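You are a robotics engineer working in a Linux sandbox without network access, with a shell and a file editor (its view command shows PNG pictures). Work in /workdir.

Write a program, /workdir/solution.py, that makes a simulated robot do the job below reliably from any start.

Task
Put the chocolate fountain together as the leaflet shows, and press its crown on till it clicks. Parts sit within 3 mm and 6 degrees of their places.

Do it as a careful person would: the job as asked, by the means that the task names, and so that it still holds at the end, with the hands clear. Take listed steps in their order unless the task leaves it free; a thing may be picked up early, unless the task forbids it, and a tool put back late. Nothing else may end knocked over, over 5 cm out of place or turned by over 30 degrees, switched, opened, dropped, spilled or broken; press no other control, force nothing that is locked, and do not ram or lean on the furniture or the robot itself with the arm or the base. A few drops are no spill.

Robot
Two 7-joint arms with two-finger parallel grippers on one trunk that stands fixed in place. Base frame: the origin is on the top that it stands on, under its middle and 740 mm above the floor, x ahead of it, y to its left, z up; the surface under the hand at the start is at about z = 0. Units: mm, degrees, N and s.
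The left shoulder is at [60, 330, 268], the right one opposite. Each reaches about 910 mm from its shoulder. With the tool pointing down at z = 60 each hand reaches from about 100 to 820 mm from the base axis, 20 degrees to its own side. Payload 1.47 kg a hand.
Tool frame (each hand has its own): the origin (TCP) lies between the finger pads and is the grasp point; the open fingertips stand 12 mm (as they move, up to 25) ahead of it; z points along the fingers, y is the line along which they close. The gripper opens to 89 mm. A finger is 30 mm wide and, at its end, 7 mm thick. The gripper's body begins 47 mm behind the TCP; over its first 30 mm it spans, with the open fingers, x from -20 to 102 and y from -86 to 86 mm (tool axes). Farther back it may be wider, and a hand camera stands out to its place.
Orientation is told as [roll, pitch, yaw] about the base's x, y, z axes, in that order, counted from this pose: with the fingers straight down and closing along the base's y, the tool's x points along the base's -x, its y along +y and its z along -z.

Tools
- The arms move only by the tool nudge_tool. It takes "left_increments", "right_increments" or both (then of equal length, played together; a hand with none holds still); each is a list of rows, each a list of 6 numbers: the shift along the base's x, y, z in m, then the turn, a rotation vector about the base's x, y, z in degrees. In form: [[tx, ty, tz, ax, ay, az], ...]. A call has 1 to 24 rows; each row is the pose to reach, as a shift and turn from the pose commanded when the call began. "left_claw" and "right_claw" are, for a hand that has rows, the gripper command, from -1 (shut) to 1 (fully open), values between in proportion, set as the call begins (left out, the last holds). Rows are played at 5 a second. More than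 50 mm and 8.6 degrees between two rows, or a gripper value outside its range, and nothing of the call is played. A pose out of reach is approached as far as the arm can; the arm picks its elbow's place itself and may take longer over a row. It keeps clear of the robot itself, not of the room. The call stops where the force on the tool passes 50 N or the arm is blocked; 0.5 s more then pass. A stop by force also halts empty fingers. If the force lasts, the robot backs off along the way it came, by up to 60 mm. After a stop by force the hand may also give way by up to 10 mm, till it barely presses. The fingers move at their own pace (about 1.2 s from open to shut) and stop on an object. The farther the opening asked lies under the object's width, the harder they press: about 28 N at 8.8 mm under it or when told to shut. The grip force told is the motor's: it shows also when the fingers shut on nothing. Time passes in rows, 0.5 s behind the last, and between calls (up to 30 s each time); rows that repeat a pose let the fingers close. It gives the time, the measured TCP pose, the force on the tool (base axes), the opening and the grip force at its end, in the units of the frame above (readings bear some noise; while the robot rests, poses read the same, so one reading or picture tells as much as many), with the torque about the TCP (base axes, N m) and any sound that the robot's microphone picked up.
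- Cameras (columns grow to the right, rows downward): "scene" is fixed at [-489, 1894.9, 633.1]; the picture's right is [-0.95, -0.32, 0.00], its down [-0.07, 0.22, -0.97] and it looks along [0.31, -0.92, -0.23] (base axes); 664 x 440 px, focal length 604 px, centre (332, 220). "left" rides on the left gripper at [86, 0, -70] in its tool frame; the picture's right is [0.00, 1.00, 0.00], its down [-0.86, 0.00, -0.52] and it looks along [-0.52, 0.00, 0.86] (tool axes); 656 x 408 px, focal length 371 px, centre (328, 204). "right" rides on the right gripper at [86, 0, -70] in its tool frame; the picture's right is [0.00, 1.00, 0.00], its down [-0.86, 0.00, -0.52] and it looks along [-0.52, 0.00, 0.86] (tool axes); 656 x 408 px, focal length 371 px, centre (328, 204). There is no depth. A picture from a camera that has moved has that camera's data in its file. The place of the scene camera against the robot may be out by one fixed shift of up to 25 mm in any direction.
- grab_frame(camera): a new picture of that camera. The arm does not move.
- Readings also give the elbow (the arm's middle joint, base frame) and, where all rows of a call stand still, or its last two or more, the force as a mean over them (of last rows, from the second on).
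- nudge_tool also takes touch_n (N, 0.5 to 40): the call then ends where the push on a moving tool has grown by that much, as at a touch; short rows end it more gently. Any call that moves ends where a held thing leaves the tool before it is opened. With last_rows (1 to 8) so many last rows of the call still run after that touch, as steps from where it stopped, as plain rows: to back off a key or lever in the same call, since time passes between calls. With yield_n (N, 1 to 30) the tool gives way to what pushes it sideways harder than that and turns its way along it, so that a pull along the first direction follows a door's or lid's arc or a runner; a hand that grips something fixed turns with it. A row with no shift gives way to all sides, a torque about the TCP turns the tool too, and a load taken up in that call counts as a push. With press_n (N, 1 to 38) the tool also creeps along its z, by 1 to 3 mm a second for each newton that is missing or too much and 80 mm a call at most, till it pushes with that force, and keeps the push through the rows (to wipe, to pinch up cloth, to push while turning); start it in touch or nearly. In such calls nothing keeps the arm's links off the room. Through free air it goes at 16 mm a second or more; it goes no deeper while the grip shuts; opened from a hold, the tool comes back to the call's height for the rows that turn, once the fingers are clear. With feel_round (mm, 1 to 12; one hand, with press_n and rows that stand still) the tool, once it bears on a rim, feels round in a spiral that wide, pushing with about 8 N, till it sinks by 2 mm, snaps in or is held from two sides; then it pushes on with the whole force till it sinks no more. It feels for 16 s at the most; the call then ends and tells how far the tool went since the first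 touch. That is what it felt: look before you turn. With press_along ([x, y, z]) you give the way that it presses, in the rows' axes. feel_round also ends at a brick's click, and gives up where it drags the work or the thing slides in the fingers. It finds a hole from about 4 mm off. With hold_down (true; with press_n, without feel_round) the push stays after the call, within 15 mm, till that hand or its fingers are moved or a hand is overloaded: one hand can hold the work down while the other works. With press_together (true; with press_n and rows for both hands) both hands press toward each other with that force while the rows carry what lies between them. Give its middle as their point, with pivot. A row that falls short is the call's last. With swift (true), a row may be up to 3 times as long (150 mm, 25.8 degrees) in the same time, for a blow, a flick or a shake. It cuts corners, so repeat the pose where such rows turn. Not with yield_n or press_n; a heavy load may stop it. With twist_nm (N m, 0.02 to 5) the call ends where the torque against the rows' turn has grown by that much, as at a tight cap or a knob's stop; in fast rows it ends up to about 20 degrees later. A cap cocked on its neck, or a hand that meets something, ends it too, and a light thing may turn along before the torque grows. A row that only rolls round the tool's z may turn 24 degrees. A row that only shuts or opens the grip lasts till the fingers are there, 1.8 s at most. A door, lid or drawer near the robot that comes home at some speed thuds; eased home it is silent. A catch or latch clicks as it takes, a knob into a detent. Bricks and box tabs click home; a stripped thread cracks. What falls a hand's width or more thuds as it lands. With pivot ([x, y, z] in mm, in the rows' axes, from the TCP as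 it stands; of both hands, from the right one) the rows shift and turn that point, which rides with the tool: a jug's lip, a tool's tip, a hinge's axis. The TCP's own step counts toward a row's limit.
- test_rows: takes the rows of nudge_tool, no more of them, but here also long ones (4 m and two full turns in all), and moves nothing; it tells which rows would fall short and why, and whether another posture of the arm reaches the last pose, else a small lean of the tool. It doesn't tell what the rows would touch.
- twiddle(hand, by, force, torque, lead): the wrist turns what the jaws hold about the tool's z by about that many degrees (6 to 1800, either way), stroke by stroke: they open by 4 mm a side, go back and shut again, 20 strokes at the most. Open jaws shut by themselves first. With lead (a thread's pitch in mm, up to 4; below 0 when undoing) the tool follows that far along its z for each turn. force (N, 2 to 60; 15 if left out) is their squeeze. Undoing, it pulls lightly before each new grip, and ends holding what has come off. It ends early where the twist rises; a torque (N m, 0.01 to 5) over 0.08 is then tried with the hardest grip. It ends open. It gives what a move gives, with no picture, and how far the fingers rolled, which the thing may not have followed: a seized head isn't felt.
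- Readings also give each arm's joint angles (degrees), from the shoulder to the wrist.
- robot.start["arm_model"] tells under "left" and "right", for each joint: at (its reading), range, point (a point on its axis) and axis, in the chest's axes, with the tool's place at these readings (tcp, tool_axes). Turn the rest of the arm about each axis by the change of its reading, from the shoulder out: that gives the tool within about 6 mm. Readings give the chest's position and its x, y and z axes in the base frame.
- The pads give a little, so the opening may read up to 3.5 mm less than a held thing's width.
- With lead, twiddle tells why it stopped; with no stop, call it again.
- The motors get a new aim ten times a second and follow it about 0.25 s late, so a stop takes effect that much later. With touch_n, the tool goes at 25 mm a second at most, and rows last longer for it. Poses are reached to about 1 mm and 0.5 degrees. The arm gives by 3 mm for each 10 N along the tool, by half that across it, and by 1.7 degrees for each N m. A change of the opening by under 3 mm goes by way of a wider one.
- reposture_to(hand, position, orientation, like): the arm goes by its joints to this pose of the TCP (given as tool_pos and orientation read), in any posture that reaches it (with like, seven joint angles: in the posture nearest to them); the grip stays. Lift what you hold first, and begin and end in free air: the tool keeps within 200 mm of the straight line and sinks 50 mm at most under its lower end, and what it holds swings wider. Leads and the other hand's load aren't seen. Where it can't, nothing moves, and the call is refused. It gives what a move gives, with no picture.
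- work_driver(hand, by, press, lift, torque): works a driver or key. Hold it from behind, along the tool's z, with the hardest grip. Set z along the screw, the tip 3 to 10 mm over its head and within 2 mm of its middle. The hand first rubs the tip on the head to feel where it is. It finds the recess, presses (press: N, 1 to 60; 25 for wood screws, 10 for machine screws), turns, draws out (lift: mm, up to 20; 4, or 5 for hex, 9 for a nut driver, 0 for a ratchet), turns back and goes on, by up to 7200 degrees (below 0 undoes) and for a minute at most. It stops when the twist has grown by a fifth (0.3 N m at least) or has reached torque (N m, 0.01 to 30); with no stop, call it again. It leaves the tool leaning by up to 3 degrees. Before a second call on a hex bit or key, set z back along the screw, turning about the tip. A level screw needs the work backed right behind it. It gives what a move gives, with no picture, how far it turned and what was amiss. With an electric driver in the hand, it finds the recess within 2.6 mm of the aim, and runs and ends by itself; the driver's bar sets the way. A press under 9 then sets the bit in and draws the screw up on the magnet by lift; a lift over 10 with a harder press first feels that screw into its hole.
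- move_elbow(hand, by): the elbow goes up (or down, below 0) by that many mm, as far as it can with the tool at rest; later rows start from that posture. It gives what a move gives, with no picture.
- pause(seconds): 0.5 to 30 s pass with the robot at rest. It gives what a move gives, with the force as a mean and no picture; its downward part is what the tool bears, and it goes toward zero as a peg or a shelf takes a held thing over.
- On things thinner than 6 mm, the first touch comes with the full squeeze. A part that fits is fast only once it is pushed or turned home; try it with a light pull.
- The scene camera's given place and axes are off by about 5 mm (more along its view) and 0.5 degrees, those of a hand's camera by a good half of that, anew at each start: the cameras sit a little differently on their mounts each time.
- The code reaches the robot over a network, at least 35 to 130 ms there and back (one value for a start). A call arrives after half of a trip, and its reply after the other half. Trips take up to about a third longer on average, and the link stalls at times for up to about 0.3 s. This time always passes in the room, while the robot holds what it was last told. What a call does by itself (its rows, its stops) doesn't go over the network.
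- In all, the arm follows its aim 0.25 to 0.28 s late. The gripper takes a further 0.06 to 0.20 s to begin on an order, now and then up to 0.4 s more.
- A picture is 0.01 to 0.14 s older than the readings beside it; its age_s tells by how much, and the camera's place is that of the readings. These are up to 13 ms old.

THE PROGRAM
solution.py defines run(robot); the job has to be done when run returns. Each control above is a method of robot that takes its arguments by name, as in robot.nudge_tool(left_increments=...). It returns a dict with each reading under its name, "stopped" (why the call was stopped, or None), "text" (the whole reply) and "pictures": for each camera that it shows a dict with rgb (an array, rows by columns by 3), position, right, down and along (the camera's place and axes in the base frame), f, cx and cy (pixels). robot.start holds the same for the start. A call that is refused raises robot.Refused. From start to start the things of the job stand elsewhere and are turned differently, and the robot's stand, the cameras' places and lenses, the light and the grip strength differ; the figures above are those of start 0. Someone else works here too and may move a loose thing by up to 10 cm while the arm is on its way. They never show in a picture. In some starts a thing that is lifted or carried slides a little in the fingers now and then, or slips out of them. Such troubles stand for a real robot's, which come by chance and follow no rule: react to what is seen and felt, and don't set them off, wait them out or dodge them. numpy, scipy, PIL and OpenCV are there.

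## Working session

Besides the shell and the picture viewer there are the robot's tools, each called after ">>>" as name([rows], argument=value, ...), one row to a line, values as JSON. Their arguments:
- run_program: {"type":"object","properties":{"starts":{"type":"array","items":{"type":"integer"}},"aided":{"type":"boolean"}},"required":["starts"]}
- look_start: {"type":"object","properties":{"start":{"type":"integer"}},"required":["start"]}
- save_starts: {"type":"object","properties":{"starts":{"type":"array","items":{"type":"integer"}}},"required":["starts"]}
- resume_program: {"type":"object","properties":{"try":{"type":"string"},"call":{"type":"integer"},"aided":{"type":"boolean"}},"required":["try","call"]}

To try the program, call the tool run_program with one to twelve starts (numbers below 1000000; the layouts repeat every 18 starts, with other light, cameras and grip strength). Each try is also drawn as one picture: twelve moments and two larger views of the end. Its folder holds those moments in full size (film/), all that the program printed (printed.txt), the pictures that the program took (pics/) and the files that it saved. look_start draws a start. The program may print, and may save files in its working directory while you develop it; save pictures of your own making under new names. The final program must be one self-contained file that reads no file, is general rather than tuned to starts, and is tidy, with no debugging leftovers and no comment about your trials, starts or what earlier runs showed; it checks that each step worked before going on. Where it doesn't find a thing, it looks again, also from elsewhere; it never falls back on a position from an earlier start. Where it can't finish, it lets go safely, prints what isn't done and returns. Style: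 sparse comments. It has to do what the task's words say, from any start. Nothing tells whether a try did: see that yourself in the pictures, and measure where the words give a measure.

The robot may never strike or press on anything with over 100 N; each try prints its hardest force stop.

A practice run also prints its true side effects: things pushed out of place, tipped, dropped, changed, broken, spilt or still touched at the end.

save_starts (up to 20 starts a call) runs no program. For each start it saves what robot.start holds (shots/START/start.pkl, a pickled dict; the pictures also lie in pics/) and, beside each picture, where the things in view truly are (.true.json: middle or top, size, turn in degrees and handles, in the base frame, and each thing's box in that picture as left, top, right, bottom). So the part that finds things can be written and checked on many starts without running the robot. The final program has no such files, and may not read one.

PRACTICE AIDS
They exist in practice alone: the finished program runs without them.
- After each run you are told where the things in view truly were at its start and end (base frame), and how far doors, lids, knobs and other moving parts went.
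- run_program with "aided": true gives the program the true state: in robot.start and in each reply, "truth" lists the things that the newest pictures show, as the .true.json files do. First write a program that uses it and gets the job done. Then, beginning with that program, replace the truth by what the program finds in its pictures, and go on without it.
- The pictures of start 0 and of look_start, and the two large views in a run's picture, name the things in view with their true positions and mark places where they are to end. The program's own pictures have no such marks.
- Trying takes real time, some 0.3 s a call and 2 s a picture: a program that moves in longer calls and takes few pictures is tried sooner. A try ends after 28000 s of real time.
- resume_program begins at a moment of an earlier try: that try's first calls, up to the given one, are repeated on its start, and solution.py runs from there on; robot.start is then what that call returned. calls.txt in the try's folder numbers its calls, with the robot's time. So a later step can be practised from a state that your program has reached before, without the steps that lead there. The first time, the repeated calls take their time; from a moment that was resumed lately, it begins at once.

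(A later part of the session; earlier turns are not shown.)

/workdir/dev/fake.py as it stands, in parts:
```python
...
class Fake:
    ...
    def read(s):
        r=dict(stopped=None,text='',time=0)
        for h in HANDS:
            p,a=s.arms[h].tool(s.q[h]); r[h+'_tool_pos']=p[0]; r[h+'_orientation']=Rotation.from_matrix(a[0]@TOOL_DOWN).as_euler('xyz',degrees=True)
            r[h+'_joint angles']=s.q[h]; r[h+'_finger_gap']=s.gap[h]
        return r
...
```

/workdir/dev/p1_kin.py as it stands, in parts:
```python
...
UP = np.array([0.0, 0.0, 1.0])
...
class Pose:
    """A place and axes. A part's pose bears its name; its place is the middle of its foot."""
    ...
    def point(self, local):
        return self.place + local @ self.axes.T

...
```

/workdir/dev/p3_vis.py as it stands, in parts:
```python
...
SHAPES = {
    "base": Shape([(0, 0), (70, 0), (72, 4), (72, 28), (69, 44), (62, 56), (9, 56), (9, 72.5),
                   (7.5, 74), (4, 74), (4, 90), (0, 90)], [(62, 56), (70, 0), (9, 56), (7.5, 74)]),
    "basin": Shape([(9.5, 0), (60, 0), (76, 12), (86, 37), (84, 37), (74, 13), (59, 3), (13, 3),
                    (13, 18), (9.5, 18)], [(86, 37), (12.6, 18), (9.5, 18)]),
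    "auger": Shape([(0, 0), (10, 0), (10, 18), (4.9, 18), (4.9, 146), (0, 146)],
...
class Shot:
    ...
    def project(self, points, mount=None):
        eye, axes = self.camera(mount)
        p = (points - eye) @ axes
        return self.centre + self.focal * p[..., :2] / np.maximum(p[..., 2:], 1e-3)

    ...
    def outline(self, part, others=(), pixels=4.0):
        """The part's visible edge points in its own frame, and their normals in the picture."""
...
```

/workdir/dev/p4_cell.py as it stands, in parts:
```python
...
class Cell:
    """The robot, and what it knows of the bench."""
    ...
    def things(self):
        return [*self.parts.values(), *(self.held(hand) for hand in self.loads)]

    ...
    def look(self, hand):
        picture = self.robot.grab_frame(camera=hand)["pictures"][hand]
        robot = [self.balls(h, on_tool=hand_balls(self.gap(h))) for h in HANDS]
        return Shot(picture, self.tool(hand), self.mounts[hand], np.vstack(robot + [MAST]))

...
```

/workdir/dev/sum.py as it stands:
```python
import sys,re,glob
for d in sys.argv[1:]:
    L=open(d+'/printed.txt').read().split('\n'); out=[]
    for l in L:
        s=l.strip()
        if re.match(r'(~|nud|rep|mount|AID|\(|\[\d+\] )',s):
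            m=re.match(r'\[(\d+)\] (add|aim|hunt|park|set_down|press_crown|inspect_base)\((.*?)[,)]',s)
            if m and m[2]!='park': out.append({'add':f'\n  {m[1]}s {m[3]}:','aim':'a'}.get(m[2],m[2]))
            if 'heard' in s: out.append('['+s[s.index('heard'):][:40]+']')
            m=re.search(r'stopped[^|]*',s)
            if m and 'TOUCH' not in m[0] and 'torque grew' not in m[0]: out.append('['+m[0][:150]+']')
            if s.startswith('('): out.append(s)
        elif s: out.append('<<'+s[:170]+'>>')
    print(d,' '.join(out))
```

>>> run_program(starts=[0,1,3,4,5,13], aided=true)

```text
start 0: the program ran to its end; ended at 648 s after 426 calls; force stops 0; side effects: none; picture: runs/012_start0/film.png
truly, at the start (base frame, mm): fountain base middle [275.0, -73.0, 45.0], turned -136.0 degrees; fountain basin middle [385.0, 190.0, 23.0], turned 90.0 degrees; auger middle [253.0, 110.0, 81.0], turned 90.0 degrees; fountain column middle [168.0, 302.0, 73.0], turned -125.0 degrees; large tier middle [403.0, -320.0, 23.0], turned 90.0 degrees; medium tier middle [277.0, -417.0, 23.0], turned 90.0 degrees; small tier middle [76.0, -130.0, 19.0], turned 7.0 degrees; fountain crown middle [248.0, -533.0, 14.0], turned 54.0 degrees; fountain leaflet middle [610.0, -97.0, 133.0], turned -88.0 degrees; orange t-shirt middle [618.0, -503.0, 36.0]; tier tray middle [345.0, -365.0, 6.0], turned -90.0 degrees; basin tray middle [345.0, 185.0, 12.0], turned -90.0 degrees; green t-shirt middle [612.0, 317.0, 32.0]
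truly, at the end (base frame, mm): fountain base middle [275.0, -73.0, 45.0], turned -136.0 degrees; fountain basin middle [275.0, -73.0, 75.0], turned 60.0 degrees; auger middle [275.0, -73.0, 147.0], turned 46.0 degrees; fountain column middle [168.0, 302.0, 73.0], turned -125.0 degrees; large tier middle [403.0, -320.0, 23.0], turned 90.0 degrees; medium tier middle [277.0, -417.0, 23.0], turned 90.0 degrees; small tier middle [76.0, -130.0, 19.0], turned 7.0 degrees; fountain crown middle [248.0, -533.0, 14.0], turned 54.0 degrees; basin tray middle [345.0, 185.0, 12.0], turned -90.0 degrees
.6, 195.9, 376.9] [-13.2, -25.4, 178.6] F [-0.1, -0.5, -0.9] gap 89.0 [59, 3, 14, 95, 28, 77, 72]    
      rep r [166.5, 301.6, 218.3] [0.2, -0.2, -164.9] F [0.8, 0.9, -0.6] gap 89.0 [76, 36, 7, 68, -4, 76, 68]    
      nud r [166.3, 301.8, 218.8] [0.1, -0.1, -164.9] F [0.0, 0.6, -0.3] gap 60.1     
    [637] watch(right,column)
      ~spot #172 column[168.8, 301.4, -0.3]t0.4 share 0.69 n 318 err [ 0.3 -0.4 -0.3] tilt 0 yaw -125.0
      ~spot #173 column[169.0, 301.4, -0.4]t0.5 share 0.69 n 318 err [ 0.4 -0.4 -0.4] tilt 0 yaw -125.0
    nud r [166.7, 302.2, 213.8] [0.1, -0.1, -164.9] F [0.1, 1.2, 0.9] gap 60.1     
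column: the right hand fell short
[640] back_off(left)
[640] back_off(right)
[640] add(column)
  [640] take(column)
    [640] reach_for(column)
      [640] park(left,.)
REFUSED it found no way there; nothing moved
REFUSED it found no way there; nothing moved
REFUSED it found no way there; nothing moved
REFUSED it found no way there; nothing moved
REFUSED it found no way there; nothing moved
REFUSED it found no way there; nothing moved
column: the left arm finds no way
[640] back_off(left)
[640] back_off(right)
[640] add(column)
  [640] take(column)
    [640] reach_for(column)
      [640] park(left,.)
REFUSED it found no way there; nothing moved
REFUSED it found no way there; nothing moved
REFUSED it found no way there; nothing moved
REFUSED it found no way there; nothing moved
REFUSED it found no way there; nothing moved
REFUSED it found no way there; nothing moved
column: the left arm finds no way
[640] back_off(left)
[640] back_off(right)
[640] add(column)
  [640] take(column)
    [640] reach_for(column)
      [640] park(left,.)
REFUSED it found no way there; nothing moved
REFUSED it found no way there; nothing moved
REFUSED it found no way there; nothing moved
REFUSED it found no way there; nothing moved
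REFUSED it found no way there; nothing moved
REFUSED it found no way there; nothing moved
column: the left arm finds no way
[640] back_off(left)
[640] back_off(right)
[640] add(column)
  [640] take(column)
    [640] reach_for(column)
      [640] park(left,.)
REFUSED it found no way there; nothing moved
REFUSED it found no way there; nothing moved
REFUSED it found no way there; nothing moved
REFUSED it found no way there; nothing moved
REFUSED it found no way there; nothing moved
REFUSED it found no way there; nothing moved
column: the left arm finds no way
[640] back_off(left)
[640] back_off(right)
Not done: the column could not be fitted.

start 1: the program ran to its end; ended at 445 s after 292 calls; force stops 0; side effects: none; picture: runs/012_start1/film.png
truly, at the start (base frame, mm): fountain base middle [311.0, 64.0, 45.0], turned 15.0 degrees; fountain basin middle [355.0, 315.0, 23.0], turned 88.0 degrees; auger middle [221.0, 240.0, 81.0], turned 88.0 degrees; fountain column middle [232.0, 498.0, 73.0], turned -15.0 degrees; large tier middle [403.0, -170.0, 23.0], turned 90.0 degrees; medium tier middle [277.0, -267.0, 23.0], turned 90.0 degrees; small tier middle [265.0, -145.0, 23.0], turned 90.0 degrees; fountain crown middle [409.0, -405.0, 14.0], turned 65.0 degrees; fountain leaflet middle [603.0, 85.0, 133.0], turned -92.0 degrees; basin tray middle [315.0, 312.0, 12.0], turned -92.0 degrees; tier tray middle [345.0, -215.0, 6.0], turned -90.0 degrees; green t-shirt middle [612.0, 467.0, 32.0]
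truly, at the end (base frame, mm): fountain base middle [250.0, 41.0, 45.0], turned 11.0 degrees; fountain basin middle [251.0, 41.0, 75.0], turned 81.0 degrees; auger middle [251.0, 41.0, 147.0], turned 11.0 degrees; fountain column middle [251.0, 41.0, 133.0], turned -180.0 degrees; large tier middle [252.0, 41.0, 109.0], turned 120.0 degrees; medium tier middle [252.0, 41.0, 141.0], turned 161.0 degrees; small tier middle [252.0, 41.0, 171.0], turned 165.0 degrees; fountain crown middle [251.0, 41.0, 210.0], turned 84.0 degrees; tier tray middle [345.0, -215.0, 6.0], turned -90.0 degrees; basin tray middle [315.0, 312.0, 12.0], turned -92.0 degrees; fountain leaflet middle [603.0, 85.0, 133.0], turned -92.0 degrees
.3, 0.0, -0.7] gap 66.8 [96, 36, -73, 120, -7, 80, 109]    
      rep r [408.6, -401.3, 120.5] [0.2, 43.9, 105.0] F [-0.1, -0.7, 0.1] gap 66.8 [115, 48, -97, 159, 8, 28, 82]    
      nud r [408.6, -401.2, 120.5] [0.2, 43.9, 105.0] F [-0.1, -0.4, 0.0] gap 79.9     
    [419] watch(right,crown)
      ~spot #101 crown[409.2, -405.1, 0.6]t0.1 share 0.84 n 108 err [ 0.2 -0.1  0.6] tilt 0 yaw 65.0
      ~spot #102 crown[409.2, -405.1, 0.9]t0.2 share 0.84 n 108 err [ 0.2 -0.1  0.9] tilt 0 yaw 65.0
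    nud r [408.3, -402.1, 82.6] [0.2, 43.9, 105.0] F [-0.4, 0.2, -0.4] gap 79.9     
    [422] watch(right,crown)
      ~spot #103 crown[409.3, -405.1, 0.6]t0.3 share 0.93 n 132 err [ 0.2 -0.1  0.6] tilt 0 yaw 65.0
      ~spot #104 crown[409.2, -405.2, 0.5]t0.3 share 0.93 n 132 err [ 0.2 -0.1  0.5] tilt 0 yaw 65.0
    [423] learn(right,crown,.)
      mount [2.8, -2.77, -5.35, -0.07, 0.19, 0.17]
    nud r [408.7, -401.8, 41.7] [-0.3, 44.3, 104.7] F [-0.3, -0.3, 0.6] gap 79.9     
    ~spot #105 crown[409.2, -405.3, 0.3]t0.4 share 0.88 n 156 err [ 0.2 -0.2  0.3] tilt 0 yaw 65.0
    nud r [408.5, -401.8, 41.7] [-0.3, 44.3, 104.7] F [0.1, -0.5, 0.5] gap 53.6     
    ~check_load #106 crown[409.4, -405.4, 0.3]t0.4 share 0.86 n 145 err [-0.7 -0.3  0.3] tilt 0 yaw 65.0
    nud r [407.8, -401.5, 121.7] [-0.3, 44.3, 104.7] F [0.2, 0.1, -0.4] gap 53.6  foot [ 408.7 -405.1   80.3]   
  [432] bring(right)
    rep r [250.7, 43.3, 356.4] [-0.4, 44.0, 119.8] F [0.8, -0.8, -0.7] gap 53.4 [131, 23, -64, 86, -16, 109, 122] foot [252.4  40.3 315. ]   
    rep r [250.4, 43.5, 296.8] [-0.5, 43.9, 119.8] F [-0.4, 0.4, 0.1] gap 53.4 [131, 23, -62, 96, -15, 101, 127] foot [252.1  40.5 255.4]   
  [435] insert(right)
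    [435] aim(right)
      ~check_load #107 crown[251.7, 40.7, 255.2]t1.3 share 0.59 n 141 err [-0.3 -0.   0.1] tilt 1 yaw 83.0
      ~check_load #107 crown[251.0, 43.0, 250.6]t3.4 share 0.63 n 142 err [-0.6  1.3 -4.4] tilt 1 yaw 83.0
    nud r [250.0, 41.5, 255.4] [-1.6, 42.7, 118.9] F [0.6, -0.8, -0.6] gap 53.4  foot [251.4  39.7 213.7]   
    nud r [249.8, 41.8, 237.8] [-0.9, 42.7, 119.4] F [-1.0, -0.5, -0.3] gap 53.4  foot [250.8  39.8 196.1]  stopped in row 11 (right hand): TOUCH heard: snap
  [441] release(right)
    nud r [251.1, 42.4, 238.8] [-0.9, 42.7, 119.4] F [0.0, -0.2, 0.2] gap 79.6     
    nud r [250.8, 42.4, 283.4] [-0.9, 42.7, 119.4] F [-0.4, -0.5, 0.4] gap 79.6     
  ~spot #108 crown[250.8, 41.8, 194.3]t0.6 share 0.57 n 126 err [-0.1  0.8 -1.7] tilt 0 yaw 84.0

start 3: the program ran to its end; ended at 302 s after 204 calls; force stops 0; side effects: none; picture: runs/012_start3/film.png
truly, at the start (base frame, mm): fountain base middle [340.0, 16.0, 45.0], turned 21.0 degrees; fountain basin middle [375.0, 272.0, 23.0], turned -85.0 degrees; auger middle [253.0, 210.0, 81.0], turned 90.0 degrees; large tier middle [403.0, -220.0, 23.0], turned 90.0 degrees; medium tier middle [277.0, -317.0, 23.0], turned 90.0 degrees; small tier middle [265.0, -195.0, 23.0], turned 90.0 degrees; fountain crown middle [336.0, -461.0, 14.0], turned -164.0 degrees; tier tray middle [345.0, -265.0, 6.0], turned -90.0 degrees; basin tray middle [345.0, 285.0, 12.0], turned -90.0 degrees; fountain leaflet middle [603.0, -55.0, 133.0], turned -89.0 degrees
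truly, at the end (base frame, mm): fountain base middle [340.0, 16.0, 45.0], turned 21.0 degrees; fountain basin middle [340.0, 17.0, 75.0], turned -160.0 degrees; auger middle [340.0, 16.0, 147.0], turned 111.0 degrees; fountain column middle [340.0, 17.0, 133.0], turned 67.0 degrees; large tier middle [341.0, 17.0, 109.0], turned 135.0 degrees; medium tier middle [340.0, 17.0, 141.0], turned -165.0 degrees; small tier middle [340.0, 17.0, 171.0], turned 151.0 degrees; fountain crown middle [340.0, 17.0, 210.0], turned -104.0 degrees; fountain leaflet middle [603.0, -55.0, 133.0], turned -89.0 degrees; basin tray middle [345.0, 285.0, 12.0], turned -90.0 degrees; tier tray middle [345.0, -265.0, 6.0], turned -90.0 degrees
wn)
  [270] take(crown)
    [270] reach_for(crown)
      rep r [338.3, -458.2, 120.8] [0.2, 43.8, 60.3] F [0.0, -0.1, -0.2] gap 66.8 [-85, -52, 86, 148, 14, 57, 100]    
      nud r [338.4, -458.0, 120.9] [0.2, 43.8, 60.3] F [0.1, 0.0, -0.5] gap 80.1     
    [275] watch(right,crown)
      ~spot #66 crown[335.5, -461.8, -1.1]t0.3 share 0.76 n 106 err [-0.4 -0.7 -1.1] tilt 0 yaw -164.0
      ~spot #67 crown[335.5, -461.7, -1.9]t0.7 share 0.80 n 106 err [-0.4 -0.7 -1.9] tilt 0 yaw -164.0
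    nud r [337.6, -458.3, 78.9] [0.0, 44.4, 60.0] F [0.0, 0.1, -0.3] gap 80.1     
    [278] watch(right,crown)
      ~spot #68 crown[335.5, -462.1, -2.0]t0.9 share 0.73 n 132 err [-0.3 -1.  -2. ] tilt 0 yaw -164.0
      ~spot #69 crown[335.5, -462.2, -1.9]t1.1 share 0.74 n 132 err [-0.3 -1.1 -1.9] tilt 0 yaw -164.0
    [279] learn(right,crown,.)
      mount [-0.56, -2.66, -3.2, 0.15, 0.09, 0.13]
    nud r [336.3, -458.9, 39.0] [-0.4, 43.8, 59.8] F [0.2, -0.4, 0.5] gap 80.1     
    ~spot #70 crown[335.5, -462.3, -2.8]t1.3 share 0.68 n 150 err [-0.2 -1.3 -2.8] tilt 0 yaw -164.0
    nud r [336.2, -458.8, 39.2] [-0.3, 43.8, 59.8] F [0.2, 1.3, 0.3] gap 53.6     
    ~check_load #71 crown[334.4, -461.8, -2.6]t2.4 share 0.63 n 139 err [-0.1 -0.9 -2.6] tilt 0 yaw -164.0
    ~check_load #71 crown[333.8, -462.9, -0.0]t5.5 share 0.66 n 137 err [-0.2 -1.  -0.1] tilt 0 yaw -164.0
    nud r [336.3, -460.0, 119.1] [-0.3, 43.8, 59.8] F [0.3, 0.4, -0.5] gap 53.6  foot [ 334.5 -463.    77.3]   
  [287] bring(right)
    rep r [524.9, -259.0, 310.4] [-28.9, 49.7, 63.6] F [-0.6, 0.0, 0.1] gap 53.6 [-78, -52, 86, 109, -4, 73, 110] foot [ 536.7 -270.2  271.8]   
    rep r [338.1, 16.9, 297.2] [-3.4, 43.1, 117.7] F [0.6, -0.2, -0.1] gap 53.6 [-46, -34, 98, 100, -7, 89, 111] foot [340.9  15.1 255.4]   
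  [292] insert(right)
    [292] aim(right)
      ~check_load #72 crown[340.5, 14.8, 255.7]t1.1 share 0.53 n 140 err [ 0.7 -1.1 -2.3] tilt 2 yaw -104.0
    nud r [337.1, 16.6, 255.8] [-4.7, 42.6, 116.7] F [0.7, -0.3, -0.8] gap 53.6  foot [340.   15.1 214.3]   
    nud r [336.6, 16.6, 235.4] [-4.1, 42.7, 117.1] F [-0.6, -1.4, -2.0] gap 53.6  foot [339.2  14.9 193.9]  stopped in row 12 (right hand): TOUCH heard: snap
  [298] release(right)
    nud r [336.7, 17.0, 235.7] [-4.7, 43.0, 116.8] F [0.2, 2.0, 0.3] gap 80.6     
    nud r [336.8, 16.8, 282.7] [-4.7, 42.9, 116.8] F [-0.7, -0.1, -0.2] gap 80.6     
  ~spot #73 crown[340.7, 16.0, 194.8]t0.4 share 0.64 n 127 err [ 0.8 -1.  -1.2] tilt 0 yaw -104.0

start 4: the program ran to its end; ended at 218 s after 154 calls; force stops 0; side effects: none; picture: runs/012_start4/film.png
truly, at the start (base frame, mm): fountain base middle [250.0, -50.0, 45.0], turned -36.0 degrees; fountain basin middle [358.0, 292.0, 23.0], turned -71.0 degrees; auger middle [253.0, 160.0, 81.0], turned 90.0 degrees; fountain column middle [116.0, 233.0, 73.0], turned 68.0 degrees; large tier middle [418.0, -272.0, 23.0], turned -87.0 degrees; medium tier middle [277.0, -367.0, 23.0], turned 90.0 degrees; small tier middle [45.0, -124.0, 19.0], turned -133.0 degrees; fountain crown middle [276.0, -213.0, 18.0], turned -16.0 degrees; fountain leaflet middle [609.0, -10.0, 133.0], turned -94.0 degrees; tier tray middle [345.0, -315.0, 6.0], turned -90.0 degrees; basin tray middle [345.0, 235.0, 12.0], turned -90.0 degrees; green t-shirt middle [611.0, 367.0, 32.0]
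truly, at the end (base frame, mm): fountain base middle [250.0, -50.0, 45.0], turned -36.0 degrees; fountain basin middle [250.0, -50.0, 75.0], turned -72.0 degrees; auger middle [253.0, 160.0, 81.0], turned 90.0 degrees; fountain column middle [116.0, 233.0, 73.0], turned 68.0 degrees; large tier middle [418.0, -272.0, 23.0], turned -87.0 degrees; medium tier middle [277.0, -367.0, 23.0], turned 90.0 degrees; small tier middle [45.0, -124.0, 19.0], turned -133.0 degrees; fountain crown middle [276.0, -213.0, 18.0], turned -16.0 degrees; tier tray middle [345.0, -315.0, 6.0], turned -90.0 degrees; fountain leaflet middle [609.0, -10.0, 133.0], turned -94.0 degrees; basin tray middle [345.0, 236.0, 12.0], turned -90.0 degrees; orange t-shirt middle [618.0, -453.0, 36.0]
 -47.7  97.8]   
    nud l [252.7, -48.1, 111.8] [-1.6, 12.8, -0.2] F [-0.9, 0.3, -2.1] gap 25.9  foot [248.6 -48.7  74.9]  stopped in row 13 (left hand): TOUCH 
    nud l [251.9, -46.9, 198.2] [-1.6, 12.8, -0.2] F [-0.1, 0.3, -2.1] gap 25.9  foot [247.8 -47.5 161.3]   
    [200] aim(left)
      ~check_load #62 basin[247.8, -47.5, 161.3]t0.6 share 0.48 n 322 err [-0.3 -0.4 -0.2] tilt 7 yaw -75.0
      ~spot #63 base[250.6, -50.6, 0.1]t1.1 share 0.55 n 166 err [ 1.4 -0.1  0.1] tilt 0 yaw -36.0
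      nud l [253.6, -50.7, 196.2] [-1.0, 13.3, -0.1] F [0.0, 0.1, -2.3] gap 25.9  foot [249.2 -50.9 159.4]   
      ~check_load #64 basin[249.2, -50.9, 159.5]t0.4 share 0.47 n 321 err [ 0.1 -0.1 -0. ] tilt 7 yaw -75.0
      ~spot #65 base[250.4, -50.6, 0.1]t1.0 share 0.55 n 166 err [ 1.1 -0.1  0.1] tilt 0 yaw -36.0
    nud l [253.6, -48.4, 134.6] [-1.7, 13.3, -0.2] F [-0.8, 0.4, -1.6] gap 25.9  foot [249.2 -49.1  97.9]   
    nud l [252.5, -48.8, 117.8] [-1.3, 13.4, -0.1] F [2.2, 1.0, -2.2] gap 25.9  foot [248.  -49.2  81.1]  stopped in row 10 (left hand): TOUCH 
    nud l [251.4, -49.1, 195.6] [-1.4, 13.4, -0.1] F [0.0, 1.0, -2.3] gap 25.9  foot [246.9 -49.6 158.9]   
    [210] aim(left)
      ~check_load #66 basin[246.9, -49.6, 158.9]t0.1 share 0.46 n 324 err [-0.1  0.4  0.4] tilt 7 yaw -75.0
      ~spot #67 base[250.9, -50.8, 0.3]t1.2 share 0.54 n 166 err [ 1.8 -0.4  0.2] tilt 0 yaw -36.0
    nud l [253.1, -50.5, 135.3] [-1.4, 13.5, -0.1] F [0.5, 0.9, -1.2] gap 25.9  foot [248.5 -51.   98.6]   
    nud l [253.2, -51.7, 120.9] [-1.4, 13.5, -0.2] F [0.0, 0.6, -0.1] gap 0.2    stopped in row 10 (left hand): the held thing left the tool 
basin: the basin slipped out of the fingers
[216] back_off(left)
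  nud l [253.9, -51.3, 161.6] [-1.4, 13.4, -0.1] F [0.3, -0.4, -0.5] gap 0.2     
[217] back_off(right)
[217] hunt(.)
AID basin {'name': 'fountain basin', 'centre': [250.0, -50.0, 75.0], 'size': [172.0, 172.0, 37.0], 'yaw': -72.0, 'tilt': 0, 'foot_top_z': [56.0, 93.0]}
[217] add(basin)
  [217] take(basin)
    [217] reach_for(basin)
basin: no hand can take the basin to the fountain
[217] back_off(left)
[217] back_off(right)
[217] add(basin)
  [217] take(basin)
    [217] reach_for(basin)
basin: no hand can take the basin to the fountain
[217] back_off(left)
[217] back_off(right)
[217] add(basin)
  [217] take(basin)
    [217] reach_for(basin)
basin: no hand can take the basin to the fountain
[217] back_off(left)
[217] back_off(right)
Not done: the basin could not be fitted.

start 5: the program ran to its end; ended at 554 s after 374 calls; force stops 0; side effects: cf basin is still touched; picture: runs/012_start5/film.png
truly, at the start (base frame, mm): fountain base middle [264.0, -106.0, 45.0], turned 61.0 degrees; fountain basin middle [364.0, 181.0, 23.0], turned 88.0 degrees; auger middle [230.0, 104.0, 81.0], turned 88.0 degrees; fountain column middle [216.0, 193.0, 77.0], turned 161.0 degrees; large tier middle [403.0, -320.0, 23.0], turned 90.0 degrees; medium tier middle [277.0, -417.0, 23.0], turned 90.0 degrees; small tier middle [265.0, -295.0, 23.0], turned 90.0 degrees; fountain crown middle [345.0, -572.0, 14.0], turned 164.0 degrees; tier tray middle [345.0, -365.0, 6.0], turned -90.0 degrees; orange t-shirt middle [618.0, -503.0, 36.0]; fountain leaflet middle [609.0, -89.0, 133.0], turned -87.0 degrees; basin tray middle [324.0, 177.0, 12.0], turned -92.0 degrees
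truly, at the end (base frame, mm): fountain base middle [264.0, -107.0, 45.0], turned 61.0 degrees; fountain basin middle [264.0, -108.0, 173.0], turned 73.0 degrees; auger middle [230.0, 104.0, 81.0], turned 88.0 degrees; fountain column middle [216.0, 193.0, 77.0], turned 161.0 degrees; large tier middle [403.0, -320.0, 23.0], turned 90.0 degrees; medium tier middle [277.0, -417.0, 23.0], turned 90.0 degrees; small tier middle [265.0, -295.0, 23.0], turned 90.0 degrees; fountain crown middle [345.0, -572.0, 14.0], turned 164.0 degrees; basin tray middle [324.0, 177.0, 12.0], turned -92.0 degrees; tier tray middle [345.0, -365.0, 6.0], turned -90.0 degrees; fountain leaflet middle [609.0, -89.0, 133.0], turned -87.0 degrees; green t-shirt middle [611.0, 317.0, 32.0]
err [-1.8  4.6  5.6] tilt 1 yaw 73.0
      ~spot #159 base[263.7, -106.1, -0.5]t1.3 share 0.67 n 166 err [-0.6 -0.1 -0.5] tilt 0 yaw 61.0
    nud r [265.4, -104.8, 123.0] [-0.5, -4.3, -74.9] F [0.1, -0.1, -2.3] gap 26.7  foot [ 265.4 -106.6   97.6]   
    nud r [266.2, -104.7, 118.2] [-0.5, -4.3, -75.0] F [1.1, 0.4, -0.6] gap 26.7  foot [ 266.2 -106.5   92.8]  stopped in row 5 (right hand): TOUCH 
    nud r [265.1, -104.9, 186.3] [-0.4, -4.3, -75.0] F [0.2, 0.1, -1.8] gap 26.7  foot [ 265.1 -106.7  160.9]   
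    [532] aim(right)
      ~check_load #160 basin[265.1, -106.7, 160.8]t0.3 share 0.62 n 243 err [-2.   4.4  5.3] tilt 1 yaw 73.0
      ~spot #161 base[263.7, -106.2, -0.5]t1.3 share 0.67 n 166 err [-0.6 -0.1 -0.5] tilt 0 yaw 61.0
      nud r [264.4, -103.8, 185.4] [-0.9, -4.0, -75.0] F [-0.3, 0.5, -2.0] gap 26.7  foot [ 264.1 -105.5  159.9]   
      ~check_load #162 basin[264.2, -105.5, 160.0]t0.2 share 0.61 n 243 err [-1.7  4.5  5.5] tilt 1 yaw 73.0
      ~spot #163 base[263.6, -106.2, -0.5]t1.3 share 0.66 n 166 err [-0.6 -0.2 -0.6] tilt 0 yaw 61.0
    nud r [265.7, -103.2, 123.3] [-0.9, -4.0, -75.0] F [-0.3, 0.9, -2.1] gap 26.7  foot [ 265.5 -104.9   97.9]   
    nud r [266.3, -102.4, 104.3] [-0.9, -4.0, -75.0] F [-0.8, 0.7, -2.1] gap 26.7  foot [ 266.1 -104.1   78.9]  stopped in row 12 (right hand): TOUCH 
    nud r [266.8, -102.0, 184.6] [-0.9, -4.0, -75.0] F [-0.2, 0.2, -2.5] gap 26.7  foot [ 266.6 -103.7  159.2]   
    [543] aim(right)
      ~check_load #164 basin[266.6, -103.7, 159.2]t0.3 share 0.61 n 243 err [-1.4  4.3  4.7] tilt 1 yaw 73.0
      ~spot #165 base[263.6, -106.2, -0.6]t1.2 share 0.66 n 166 err [-0.7 -0.2 -0.6] tilt 0 yaw 61.0
      nud r [264.1, -103.7, 185.8] [-0.5, -4.3, -75.0] F [-0.2, -0.3, -2.1] gap 26.7  foot [ 264.1 -105.5  160.4]   
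      ~check_load #166 basin[264.1, -105.5, 160.4]t0.3 share 0.63 n 241 err [-1.   4.6  4.9] tilt 1 yaw 73.0
      ~spot #167 base[263.7, -106.2, -0.5]t1.3 share 0.67 n 166 err [-0.6 -0.1 -0.5] tilt 0 yaw 61.0
    nud r [262.1, -100.6, 122.4] [-0.3, -3.9, -75.0] F [0.4, 1.1, -2.0] gap 26.7  foot [ 262.1 -102.2   97. ]   
    nud r [263.6, -101.4, 102.5] [-0.3, -3.9, -75.1] F [0.2, 0.7, -3.2] gap 26.7  foot [ 263.6 -103.    77.1]  stopped in row 13 (right hand): TOUCH 
    nud r [263.3, -102.1, 185.2] [-0.7, -3.6, -75.0] F [0.6, 0.0, -1.8] gap 26.7  foot [ 263.1 -103.6  159.8]   
basin: the basin does not go on
[554] back_off(left)
[554] back_off(right)
Not done: the basin could not be fitted.

start 13: the program ran to its end; ended at 582 s after 434 calls; force stops 0; side effects: cf basin is still touched; picture: runs/012_start13/film.png
truly, at the start (base frame, mm): fountain base middle [145.0, 22.0, 45.0], turned 4.0 degrees; fountain basin middle [385.0, 290.0, 23.0], turned 90.0 degrees; auger middle [253.0, 210.0, 81.0], turned 90.0 degrees; fountain column middle [165.0, 288.0, 73.0], turned -1.0 degrees; large tier middle [403.0, -220.0, 23.0], turned 90.0 degrees; medium tier middle [316.0, 37.0, 19.0], turned -175.0 degrees; small tier middle [101.0, -203.0, 19.0], turned -81.0 degrees; fountain crown middle [451.0, -348.0, 18.0], turned 57.0 degrees; fountain leaflet middle [611.0, 6.0, 133.0], turned -92.0 degrees; tier tray middle [345.0, -265.0, 6.0], turned -90.0 degrees; orange t-shirt middle [618.0, -403.0, 36.0]; basin tray middle [345.0, 285.0, 12.0], turned -90.0 degrees; green t-shirt middle [612.0, 417.0, 32.0]
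truly, at the end (base frame, mm): fountain base middle [145.0, 22.0, 45.0], turned 4.0 degrees; fountain basin middle [142.0, 20.0, 176.0], turned -15.0 degrees; auger middle [253.0, 210.0, 81.0], turned 90.0 degrees; fountain column middle [165.0, 288.0, 73.0], turned -1.0 degrees; large tier middle [403.0, -220.0, 23.0], turned 90.0 degrees; medium tier middle [316.0, 37.0, 19.0], turned -175.0 degrees; small tier middle [101.0, -203.0, 19.0], turned -81.0 degrees; fountain crown middle [451.0, -348.0, 18.0], turned 57.0 degrees; tier tray middle [345.0, -265.0, 6.0], turned -90.0 degrees; fountain leaflet middle [611.0, 6.0, 133.0], turned -92.0 degrees; basin tray middle [345.0, 285.0, 12.0], turned -90.0 degrees; orange t-shirt middle [618.0, -403.0, 36.0]
21.7 159.9]   
      ~check_load #185 basin[146.3, 21.8, 159.8]t0.3 share 0.45 n 251 err [3.3 2.7 2.3] tilt 0 yaw -15.0
      ~spot #186 base[143.7, 22.4, -0.6]t0.9 share 0.54 n 165 err [-0.8  0.9 -0.6] tilt 0 yaw 4.0
    nud l [146.7, 19.1, 125.1] [-0.1, -3.8, -150.2] F [-0.8, -0.4, -1.2] gap 26.0  foot [145.5  19.6  97.1]   
    nud l [147.8, 19.2, 118.4] [-0.1, -3.7, -150.1] F [0.2, 0.6, -0.9] gap 26.0  foot [146.6  19.7  90.4]  stopped in row 6 (left hand): TOUCH 
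    nud l [148.5, 19.6, 186.6] [-0.1, -4.0, -150.2] F [0.8, 0.0, -2.3] gap 26.0  foot [147.2  20.  158.6]   
    [561] aim(left)
      ~check_load #187 basin[147.2, 19.9, 158.7]t0.2 share 0.47 n 248 err [3.3 3.  2.2] tilt 1 yaw -15.0
      ~spot #188 base[143.8, 22.4, -0.5]t0.9 share 0.55 n 166 err [-0.7  0.9 -0.5] tilt 0 yaw 4.0
      nud l [146.7, 20.0, 188.4] [-0.1, -4.0, -150.2] F [0.0, 0.1, -2.9] gap 26.0  foot [145.4  20.3 160.5]   
      ~check_load #189 basin[145.4, 20.4, 160.4]t0.2 share 0.47 n 254 err [3.5 2.4 1.9] tilt 1 yaw -15.0
      ~spot #190 base[143.8, 22.5, -0.5]t0.9 share 0.54 n 166 err [-0.7  1.  -0.5] tilt 0 yaw 4.0
    nud l [148.9, 23.0, 126.7] [0.1, -3.7, -150.2] F [-0.7, -0.3, -1.0] gap 26.0  foot [147.8  23.4  98.7]   
    nud l [148.1, 22.0, 104.3] [0.2, -3.7, -150.2] F [-0.1, 0.7, -1.7] gap 26.0  foot [147.   22.3  76.3]  stopped in row 13 (left hand): TOUCH 
    nud l [149.4, 22.1, 189.6] [0.2, -3.7, -150.2] F [-1.0, 0.0, -1.9] gap 26.0  foot [148.3  22.4 161.6]   
    [572] aim(left)
      ~check_load #191 basin[148.3, 22.4, 161.6]t0.2 share 0.45 n 249 err [3.2 3.4 2.1] tilt 0 yaw -15.0
      ~spot #192 base[143.9, 22.3, -0.4]t0.9 share 0.54 n 166 err [-0.6  0.8 -0.4] tilt 0 yaw 4.0
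      nud l [147.1, 21.7, 187.7] [-0.2, -4.0, -150.2] F [-0.2, 0.6, -2.0] gap 26.0  foot [145.8  22.1 159.7]   
      ~check_load #193 basin[145.8, 22.1, 159.8]t0.3 share 0.47 n 250 err [2.9 3.1 2.3] tilt 1 yaw -15.0
      ~spot #194 base[143.8, 22.4, -0.5]t0.9 share 0.53 n 164 err [-0.7  1.  -0.5] tilt 0 yaw 4.0
    nud l [147.4, 23.7, 124.7] [0.1, -3.7, -150.2] F [0.7, -0.4, -1.9] gap 26.0  foot [146.3  24.   96.8]   
    nud l [145.6, 23.3, 104.1] [0.1, -3.7, -150.2] F [0.9, -0.8, -2.5] gap 26.0  foot [144.5  23.6  76.2]  stopped in row 13 (left hand): TOUCH 
    nud l [146.0, 23.1, 187.1] [0.1, -3.7, -150.2] F [-0.5, 0.2, -2.1] gap 26.0  foot [144.9  23.4 159.2]   
basin: the basin does not go on
[582] back_off(left)
[582] back_off(right)
Not done: the basin could not be fitted.
```

```bash
cd /workdir; python dev/sum.py runs/012_*; for s in 0 4 5 13; do echo == $s; grep -n -m14 "check_load\|mount" runs/012_start$s/printed.txt | cut -c1-150; done
```

```text
runs/012_start0 
  16s basin: inspect_base a <<basin: the base has moved>> 
  54s basin: inspect_base a a a a a a a a a a a a <<basin: the basin does not go on>> 
  199s basin: a a a a a a a a a a a a <<basin: the basin does not go on>> 
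  331s basin: a a a a a a a a a a a a <<basin: the basin does not go on>> 
  463s basin: a a a a a a a a a a a 
  585s auger: a 
  628s column: <<column: the right hand fell short>> 
  640s column: <<REFUSED it found no way there; nothing moved>> <<REFUSED it found no way there; nothing moved>> <<REFUSED it found no way there; nothing moved>> <<REFUSED it found no way there; nothing moved>> <<REFUSED it found no way there; nothing moved>> <<REFUSED it found no way there; nothing moved>> <<column: the left arm finds no way>> 
  640s column: <<REFUSED it found no way there; nothing moved>> <<REFUSED it found no way there; nothing moved>> <<REFUSED it found no way there; nothing moved>> <<REFUSED it found no way there; nothing moved>> <<REFUSED it found no way there; nothing moved>> <<REFUSED it found no way there; nothing moved>> <<column: the left arm finds no way>> 
  640s column: <<REFUSED it found no way there; nothing moved>> <<REFUSED it found no way there; nothing moved>> <<REFUSED it found no way there; nothing moved>> <<REFUSED it found no way there; nothing moved>> <<REFUSED it found no way there; nothing moved>> <<REFUSED it found no way there; nothing moved>> <<column: the left arm finds no way>> 
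  640s column: <<REFUSED it found no way there; nothing moved>> <<REFUSED it found no way there; nothing moved>> <<REFUSED it found no way there; nothing moved>> <<REFUSED it found no way there; nothing moved>> <<REFUSED it found no way there; nothing moved>> <<REFUSED it found no way there; nothing moved>> <<column: the left arm finds no way>> <<Not done: the column could not be fitted.>>
runs/012_start1 
  14s basin: inspect_base <<basin: the base has moved>> 
  24s basin: inspect_base a a a a a a a a a a 
  162s auger: a 
  205s column: a a a 
  280s large tier: a 
  321s medium tier: [stopped in row 7 (right hand): the held thing left the tool] <<medium tier: the medium tier slipped out of the fingers>> hunt 
  340s medium tier: a 
  377s small tier: a 
  411s crown: a [heard: snap]
runs/012_start13 
  13s basin: inspect_base a a a a a a a a a a a a <<basin: the basin does not go on>> 
  149s basin: a a a a a a a a a a a a <<basin: the basin does not go on>> 
  256s basin: a a a a a a a a a a a a <<basin: the basin does not go on>> 
  365s basin: a a a a a a a a a a a a <<basin: the basin does not go on>> 
  476s basin: a a a a a a a a a a a a <<basin: the basin does not go on>> <<Not done: the basin could not be fitted.>>
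runs/012_start3 
  14s basin: inspect_base a a 
  71s auger: a 
  111s column: a 
  153s large tier: <<large tier: the large tier has moved>> 
  164s large tier: a 
  202s medium tier: a 
  236s small tier: a 
  270s crown: a [heard: snap]
runs/012_start4 
  13s basin: inspect_base a a a a a a a a a a a a <<basin: the basin does not go on>> 
  168s basin: a a a a a [stopped in row 10 (left hand): the held thing left the tool] <<basin: the basin slipped out of the fingers>> hunt 
  217s basin: <<basin: no hand can take the basin to the fountain>> 
  217s basin: <<basin: no hand can take the basin to the fountain>> 
  217s basin: <<basin: no hand can take the basin to the fountain>> <<Not done: the basin could not be fitted.>>
runs/012_start5 
  15s basin: inspect_base a <<basin: the base has moved>> 
  52s basin: inspect_base a a a a a a a a a a a a <<basin: the basin does not go on>> 
  187s basin: a a a a a a a a a a a a <<basin: the basin does not go on>> 
  308s basin: a a a a a a a a a a a a <<basin: the basin does not go on>> 
  434s basin: a a a a a a a a a a a a <<basin: the basin does not go on>> <<Not done: the basin could not be fitted.>>
== 0
17:  mount [-0.26, 1.91, -4.59, -0.29, -0.41, 0.09]
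18:  mount [0.78, -0.9, -6.14, 0.07, 0.1, 0.01]
39:      mount [-0.01, -1.83, -6.33, 0.01, 0.17, -0.13]
54:      mount [-0.78, 1.4, -4.45, -0.35, -0.34, 0.1]
58:    ~check_load #14 basin[388.0, 190.6, 2.7]t0.2 share 0.74 n 258 err [ 2.   1.7 -1.8] tilt 0 yaw 90.0
59:    ~check_load #14 basin[387.8, 190.6, 2.8]t0.3 share 0.60 n 253 err [ 1.9  1.7 -1.7] tilt 0 yaw 90.0
68:      ~check_load #15 basin[273.1, -73.4, 170.5]t0.1 share 0.74 n 261 err [ 2.1 -0.4 -1. ] tilt 0 yaw 60.0
89:      mount [-0.62, -1.41, -6.32, -0.01, 0.31, 0.05]
96:      ~check_load #22 basin[274.9, -72.7, 169.7]t0.2 share 0.76 n 258 err [ 2.9  0.3 -1.8] tilt 0 yaw 60.0
102:      ~check_load #24 basin[274.3, -74.1, 159.9]t0.2 share 0.74 n 260 err [ 3.3 -0.2 -1.6] tilt 0 yaw 60.0
108:      ~check_load #26 basin[275.0, -74.3, 160.8]t0.4 share 0.74 n 261 err [ 2.9 -0.3 -0.7] tilt 1 yaw 60.0
114:      ~check_load #28 basin[275.2, -72.4, 160.1]t0.2 share 0.75 n 256 err [ 3.2  0.5 -1.4] tilt 0 yaw 60.0
120:      ~check_load #30 basin[272.8, -73.9, 160.3]t0.0 share 0.75 n 256 err [ 2.8  0.1 -1.2] tilt 0 yaw 60.0
126:      ~check_load #32 basin[274.1, -74.8, 160.7]t0.1 share 0.74 n 258 err [ 3.1  0.3 -1.8] tilt 0 yaw 60.0
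== 4
16:  mount [0.82, 0.95, -1.1, -0.28, -0.01, 0.01]
17:  mount [1.1, 1.42, -3.93, -0.06, 0.03, -0.1]
39:      mount [3.15, 2.65, -3.87, -0.09, -0.08, 0.48]
52:      mount [0.22, 0.06, -1.54, -0.36, 0.12, 0.16]
56:    ~check_load #15 basin[358.6, 292.5, 4.7]t1.1 share 0.33 n 234 err [ 0.2 -0.4  0.2] tilt 1 yaw -71.0
57:    ~check_load #15 basin[356.8, 292.5, 3.9]t1.4 share 0.34 n 230 err [-1.6 -0.6 -0.6] tilt 1 yaw -71.0
66:      ~check_load #16 basin[250.3, -49.0, 170.3]t2.2 share 0.43 n 245 err [ 0.6 -0.1 -0.2] tilt 1 yaw -86.0
67:      ~check_load #16 basin[250.3, -49.3, 170.7]t1.9 share 0.45 n 240 err [ 0.7 -0.1  0.2] tilt 1 yaw -86.0
70:      ~check_load #18 basin[248.1, -50.3, 161.1]t0.7 share 0.47 n 237 err [ 1.2  0.5 -0.4] tilt 3 yaw -86.0
76:      ~check_load #20 basin[249.0, -48.9, 159.2]t1.1 share 0.49 n 238 err [ 0.7  0.3 -0.3] tilt 3 yaw -86.0
82:      ~check_load #22 basin[248.6, -50.8, 159.9]t0.3 share 0.48 n 238 err [1.6 0.2 0.4] tilt 3 yaw -86.0
88:      ~check_load #24 basin[249.7, -48.3, 160.0]t1.9 share 0.50 n 243 err [1.1 0.7 0.5] tilt 3 yaw -83.0
91:      ~check_load #26 basin[248.7, -51.0, 159.3]t0.8 share 0.47 n 239 err [ 1.   0.  -0.2] tilt 5 yaw -83.0
97:      ~check_load #28 basin[248.9, -48.6, 158.7]t0.6 share 0.48 n 242 err [0.8 0.4 0.2] tilt 4 yaw -83.0
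== 5
16:  mount [-0.62, -1.64, -3.08, 0.3, 0.01, -0.05]
17:  mount [-0.06, -1.69, -2.83, 0.18, -0.01, 0.03]
38:      mount [0.3, -2.8, -3.17, 0.04, -0.03, 0.1]
52:      mount [0.03, -2.25, -3.35, 0.13, 0.06, 0.24]
56:    ~check_load #14 basin[363.0, 184.7, 6.3]t1.4 share 0.46 n 271 err [-1.4  3.6  1.8] tilt 0 yaw 88.0
57:    ~check_load #14 basin[363.4, 184.5, 6.3]t1.3 share 0.43 n 269 err [-1.   3.5  1.8] tilt 0 yaw 88.0
66:      ~check_load #15 basin[262.0, -106.6, 170.5]t0.4 share 0.50 n 267 err [-3.8  2.3  3. ] tilt 1 yaw 118.0
86:      mount [-0.3, -1.17, -2.85, 0.36, -0.04, -0.05]
93:      ~check_load #22 basin[262.4, -105.5, 169.7]t0.5 share 0.49 n 260 err [-3.5  3.4  3.2] tilt 1 yaw 103.0
99:      ~check_load #24 basin[262.8, -106.2, 161.5]t0.7 share 0.51 n 261 err [-4.   2.7  3. ] tilt 1 yaw 103.0
105:      ~check_load #26 basin[265.4, -104.7, 160.0]t0.2 share 0.52 n 260 err [-3.6  3.4  3.5] tilt 1 yaw 103.0
108:      ~check_load #28 basin[263.5, -105.7, 159.5]t0.1 share 0.52 n 257 err [-3.5  3.3  3. ] tilt 1 yaw 103.0
114:      ~check_load #30 basin[263.0, -103.1, 159.7]t1.1 share 0.21 n 251 err [-4.8  3.6  3.2] tilt 4 yaw 103.0
115:      ~check_load #30 basin[263.5, -103.6, 161.4]t3.3 share 0.60 n 239 err [-3.7  2.7  4.9] tilt 4 yaw 103.0
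== 13
17:  mount [1.1, 1.13, -3.09, -0.19, 0.15, 0.0]
18:  mount [0.29, 0.4, -0.97, 0.06, -0.17, -0.03]
38:      mount [-2.24, 0.89, -0.66, 0.1, 0.06, -0.08]
51:      mount [0.92, 1.01, -3.55, -0.28, 0.1, -0.21]
55:    ~check_load #14 basin[381.7, 292.8, 5.6]t1.3 share 0.45 n 248 err [-3.6  2.5  1.1] tilt 0 yaw 90.0
56:    ~check_load #14 basin[382.1, 292.0, 7.6]t1.1 share 0.43 n 246 err [-3.1  1.7  3.1] tilt 0 yaw 90.0
65:      ~check_load #15 basin[145.2, 22.2, 170.5]t0.5 share 0.45 n 245 err [3.1 3.1 2. ] tilt 0 yaw -15.0
71:      ~check_load #17 basin[146.8, 22.1, 160.3]t0.2 share 0.46 n 246 err [2.9 3.1 1.8] tilt 0 yaw -15.0
77:      ~check_load #19 basin[145.9, 20.7, 159.5]t1.0 share 0.45 n 245 err [3.6 2.6 2. ] tilt 1 yaw -15.0
83:      ~check_load #21 basin[145.1, 23.2, 159.2]t0.4 share 0.46 n 247 err [3.  3.1 2.7] tilt 0 yaw -15.0
89:      ~check_load #23 basin[144.4, 19.7, 158.1]t0.7 share 0.46 n 244 err [3.2 2.8 2.6] tilt 0 yaw -15.0
92:      ~check_load #25 basin[145.9, 21.8, 160.1]t0.3 share 0.47 n 244 err [2.9 2.7 2.6] tilt 0 yaw -15.0
98:      ~check_load #27 basin[146.3, 21.2, 161.0]t0.2 share 0.47 n 249 err [3.3 3.3 2.5] tilt 0 yaw -15.0
104:      ~check_load #29 basin[147.0, 20.3, 159.6]t0.2 share 0.47 n 244 err [3.  3.2 2.1] tilt 0 yaw -15.0
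```

```bash
cd /workdir; cat > dev/vt.py <<'E'
import pickle,glob,sys,time
for _f in sorted(glob.glob('/workdir/dev/p[0-9]*.py')): exec(open(_f).read())
from PIL import Image
np.set_printoptions(precision=2,suppress=True,linewidth=200)
_START=pickle.load(open('/workdir/shots/0/start.pkl','rb'))
class _R:
    def __init__(s): s.start=_START
def load(f,mount=None):
    d=pickle.load(open(f,'rb')); r=_R(); c=Cell(r); c.reading=d['read']; h=d['cam']
    c.mounts[h]=d['mount'] if mount is None else mount
    r.grab_frame=lambda camera:{'pictures':{camera:d}}
    s=c.look(h); s.d=d; s.cell=c; s.hand=h; s.file=f
    s.things={n:Pose(p,a,n) for n,p,a in d['things']}
    s.truth={n:Pose(np.array(t['centre'])-UP*SHAPES[n].height/2,None,n) for n in SHAPES for k,t in d['truth'].items() if n in k and 'tray' not in k}
    s.raw={n:t for n in SHAPES for k,t in d['truth'].items() if n in k and 'tray' not in k}
    return s
def pick(run,n): return glob.glob(f'/workdir/runs/{run}/{n:03d}_*.pkl')[0]
def draw(s,parts,k=2,others=(),gain=1.0):
    im=cv2.resize((255*(s.rgb/255.)**gain).astype('u1'),None,fx=k,fy=k,interpolation=cv2.INTER_CUBIC)
    for p,col in parts:
        pts,_=s.outline(p,others)
        for u in s.project(p.point(pts)): cv2.circle(im,tuple(np.round(((u+.5)*k-.5)*8).astype(int)),8,col,-1,cv2.LINE_AA,3)
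    return im
def save(ims,cols,name='/workdir/pics/v.png'):
    ims=list(ims); 
    while len(ims)%cols: ims.append(ims[0]*0)
    Image.fromarray(np.vstack([np.hstack(ims[i:i+cols]) for i in range(0,len(ims),cols)])).save(name)
E
cat > dev/t6.py <<'E'
exec(open('/workdir/dev/vt.py').read())
ims=[]
for run,n in (('012_start0',14),('012_start4',15),('012_start5',14),('012_start13',14)):
    s=load(pick(run,n)); ims.append(draw(s,[(s.things['basin'],(255,0,0))],1.4 and 1))
    s=load(pick(run,n-3)); ims.append(draw(s,[(s.things['basin'],(255,0,0))],1))
save(ims,2)
E
python dev/t6.py
```

```text
(no output)
```

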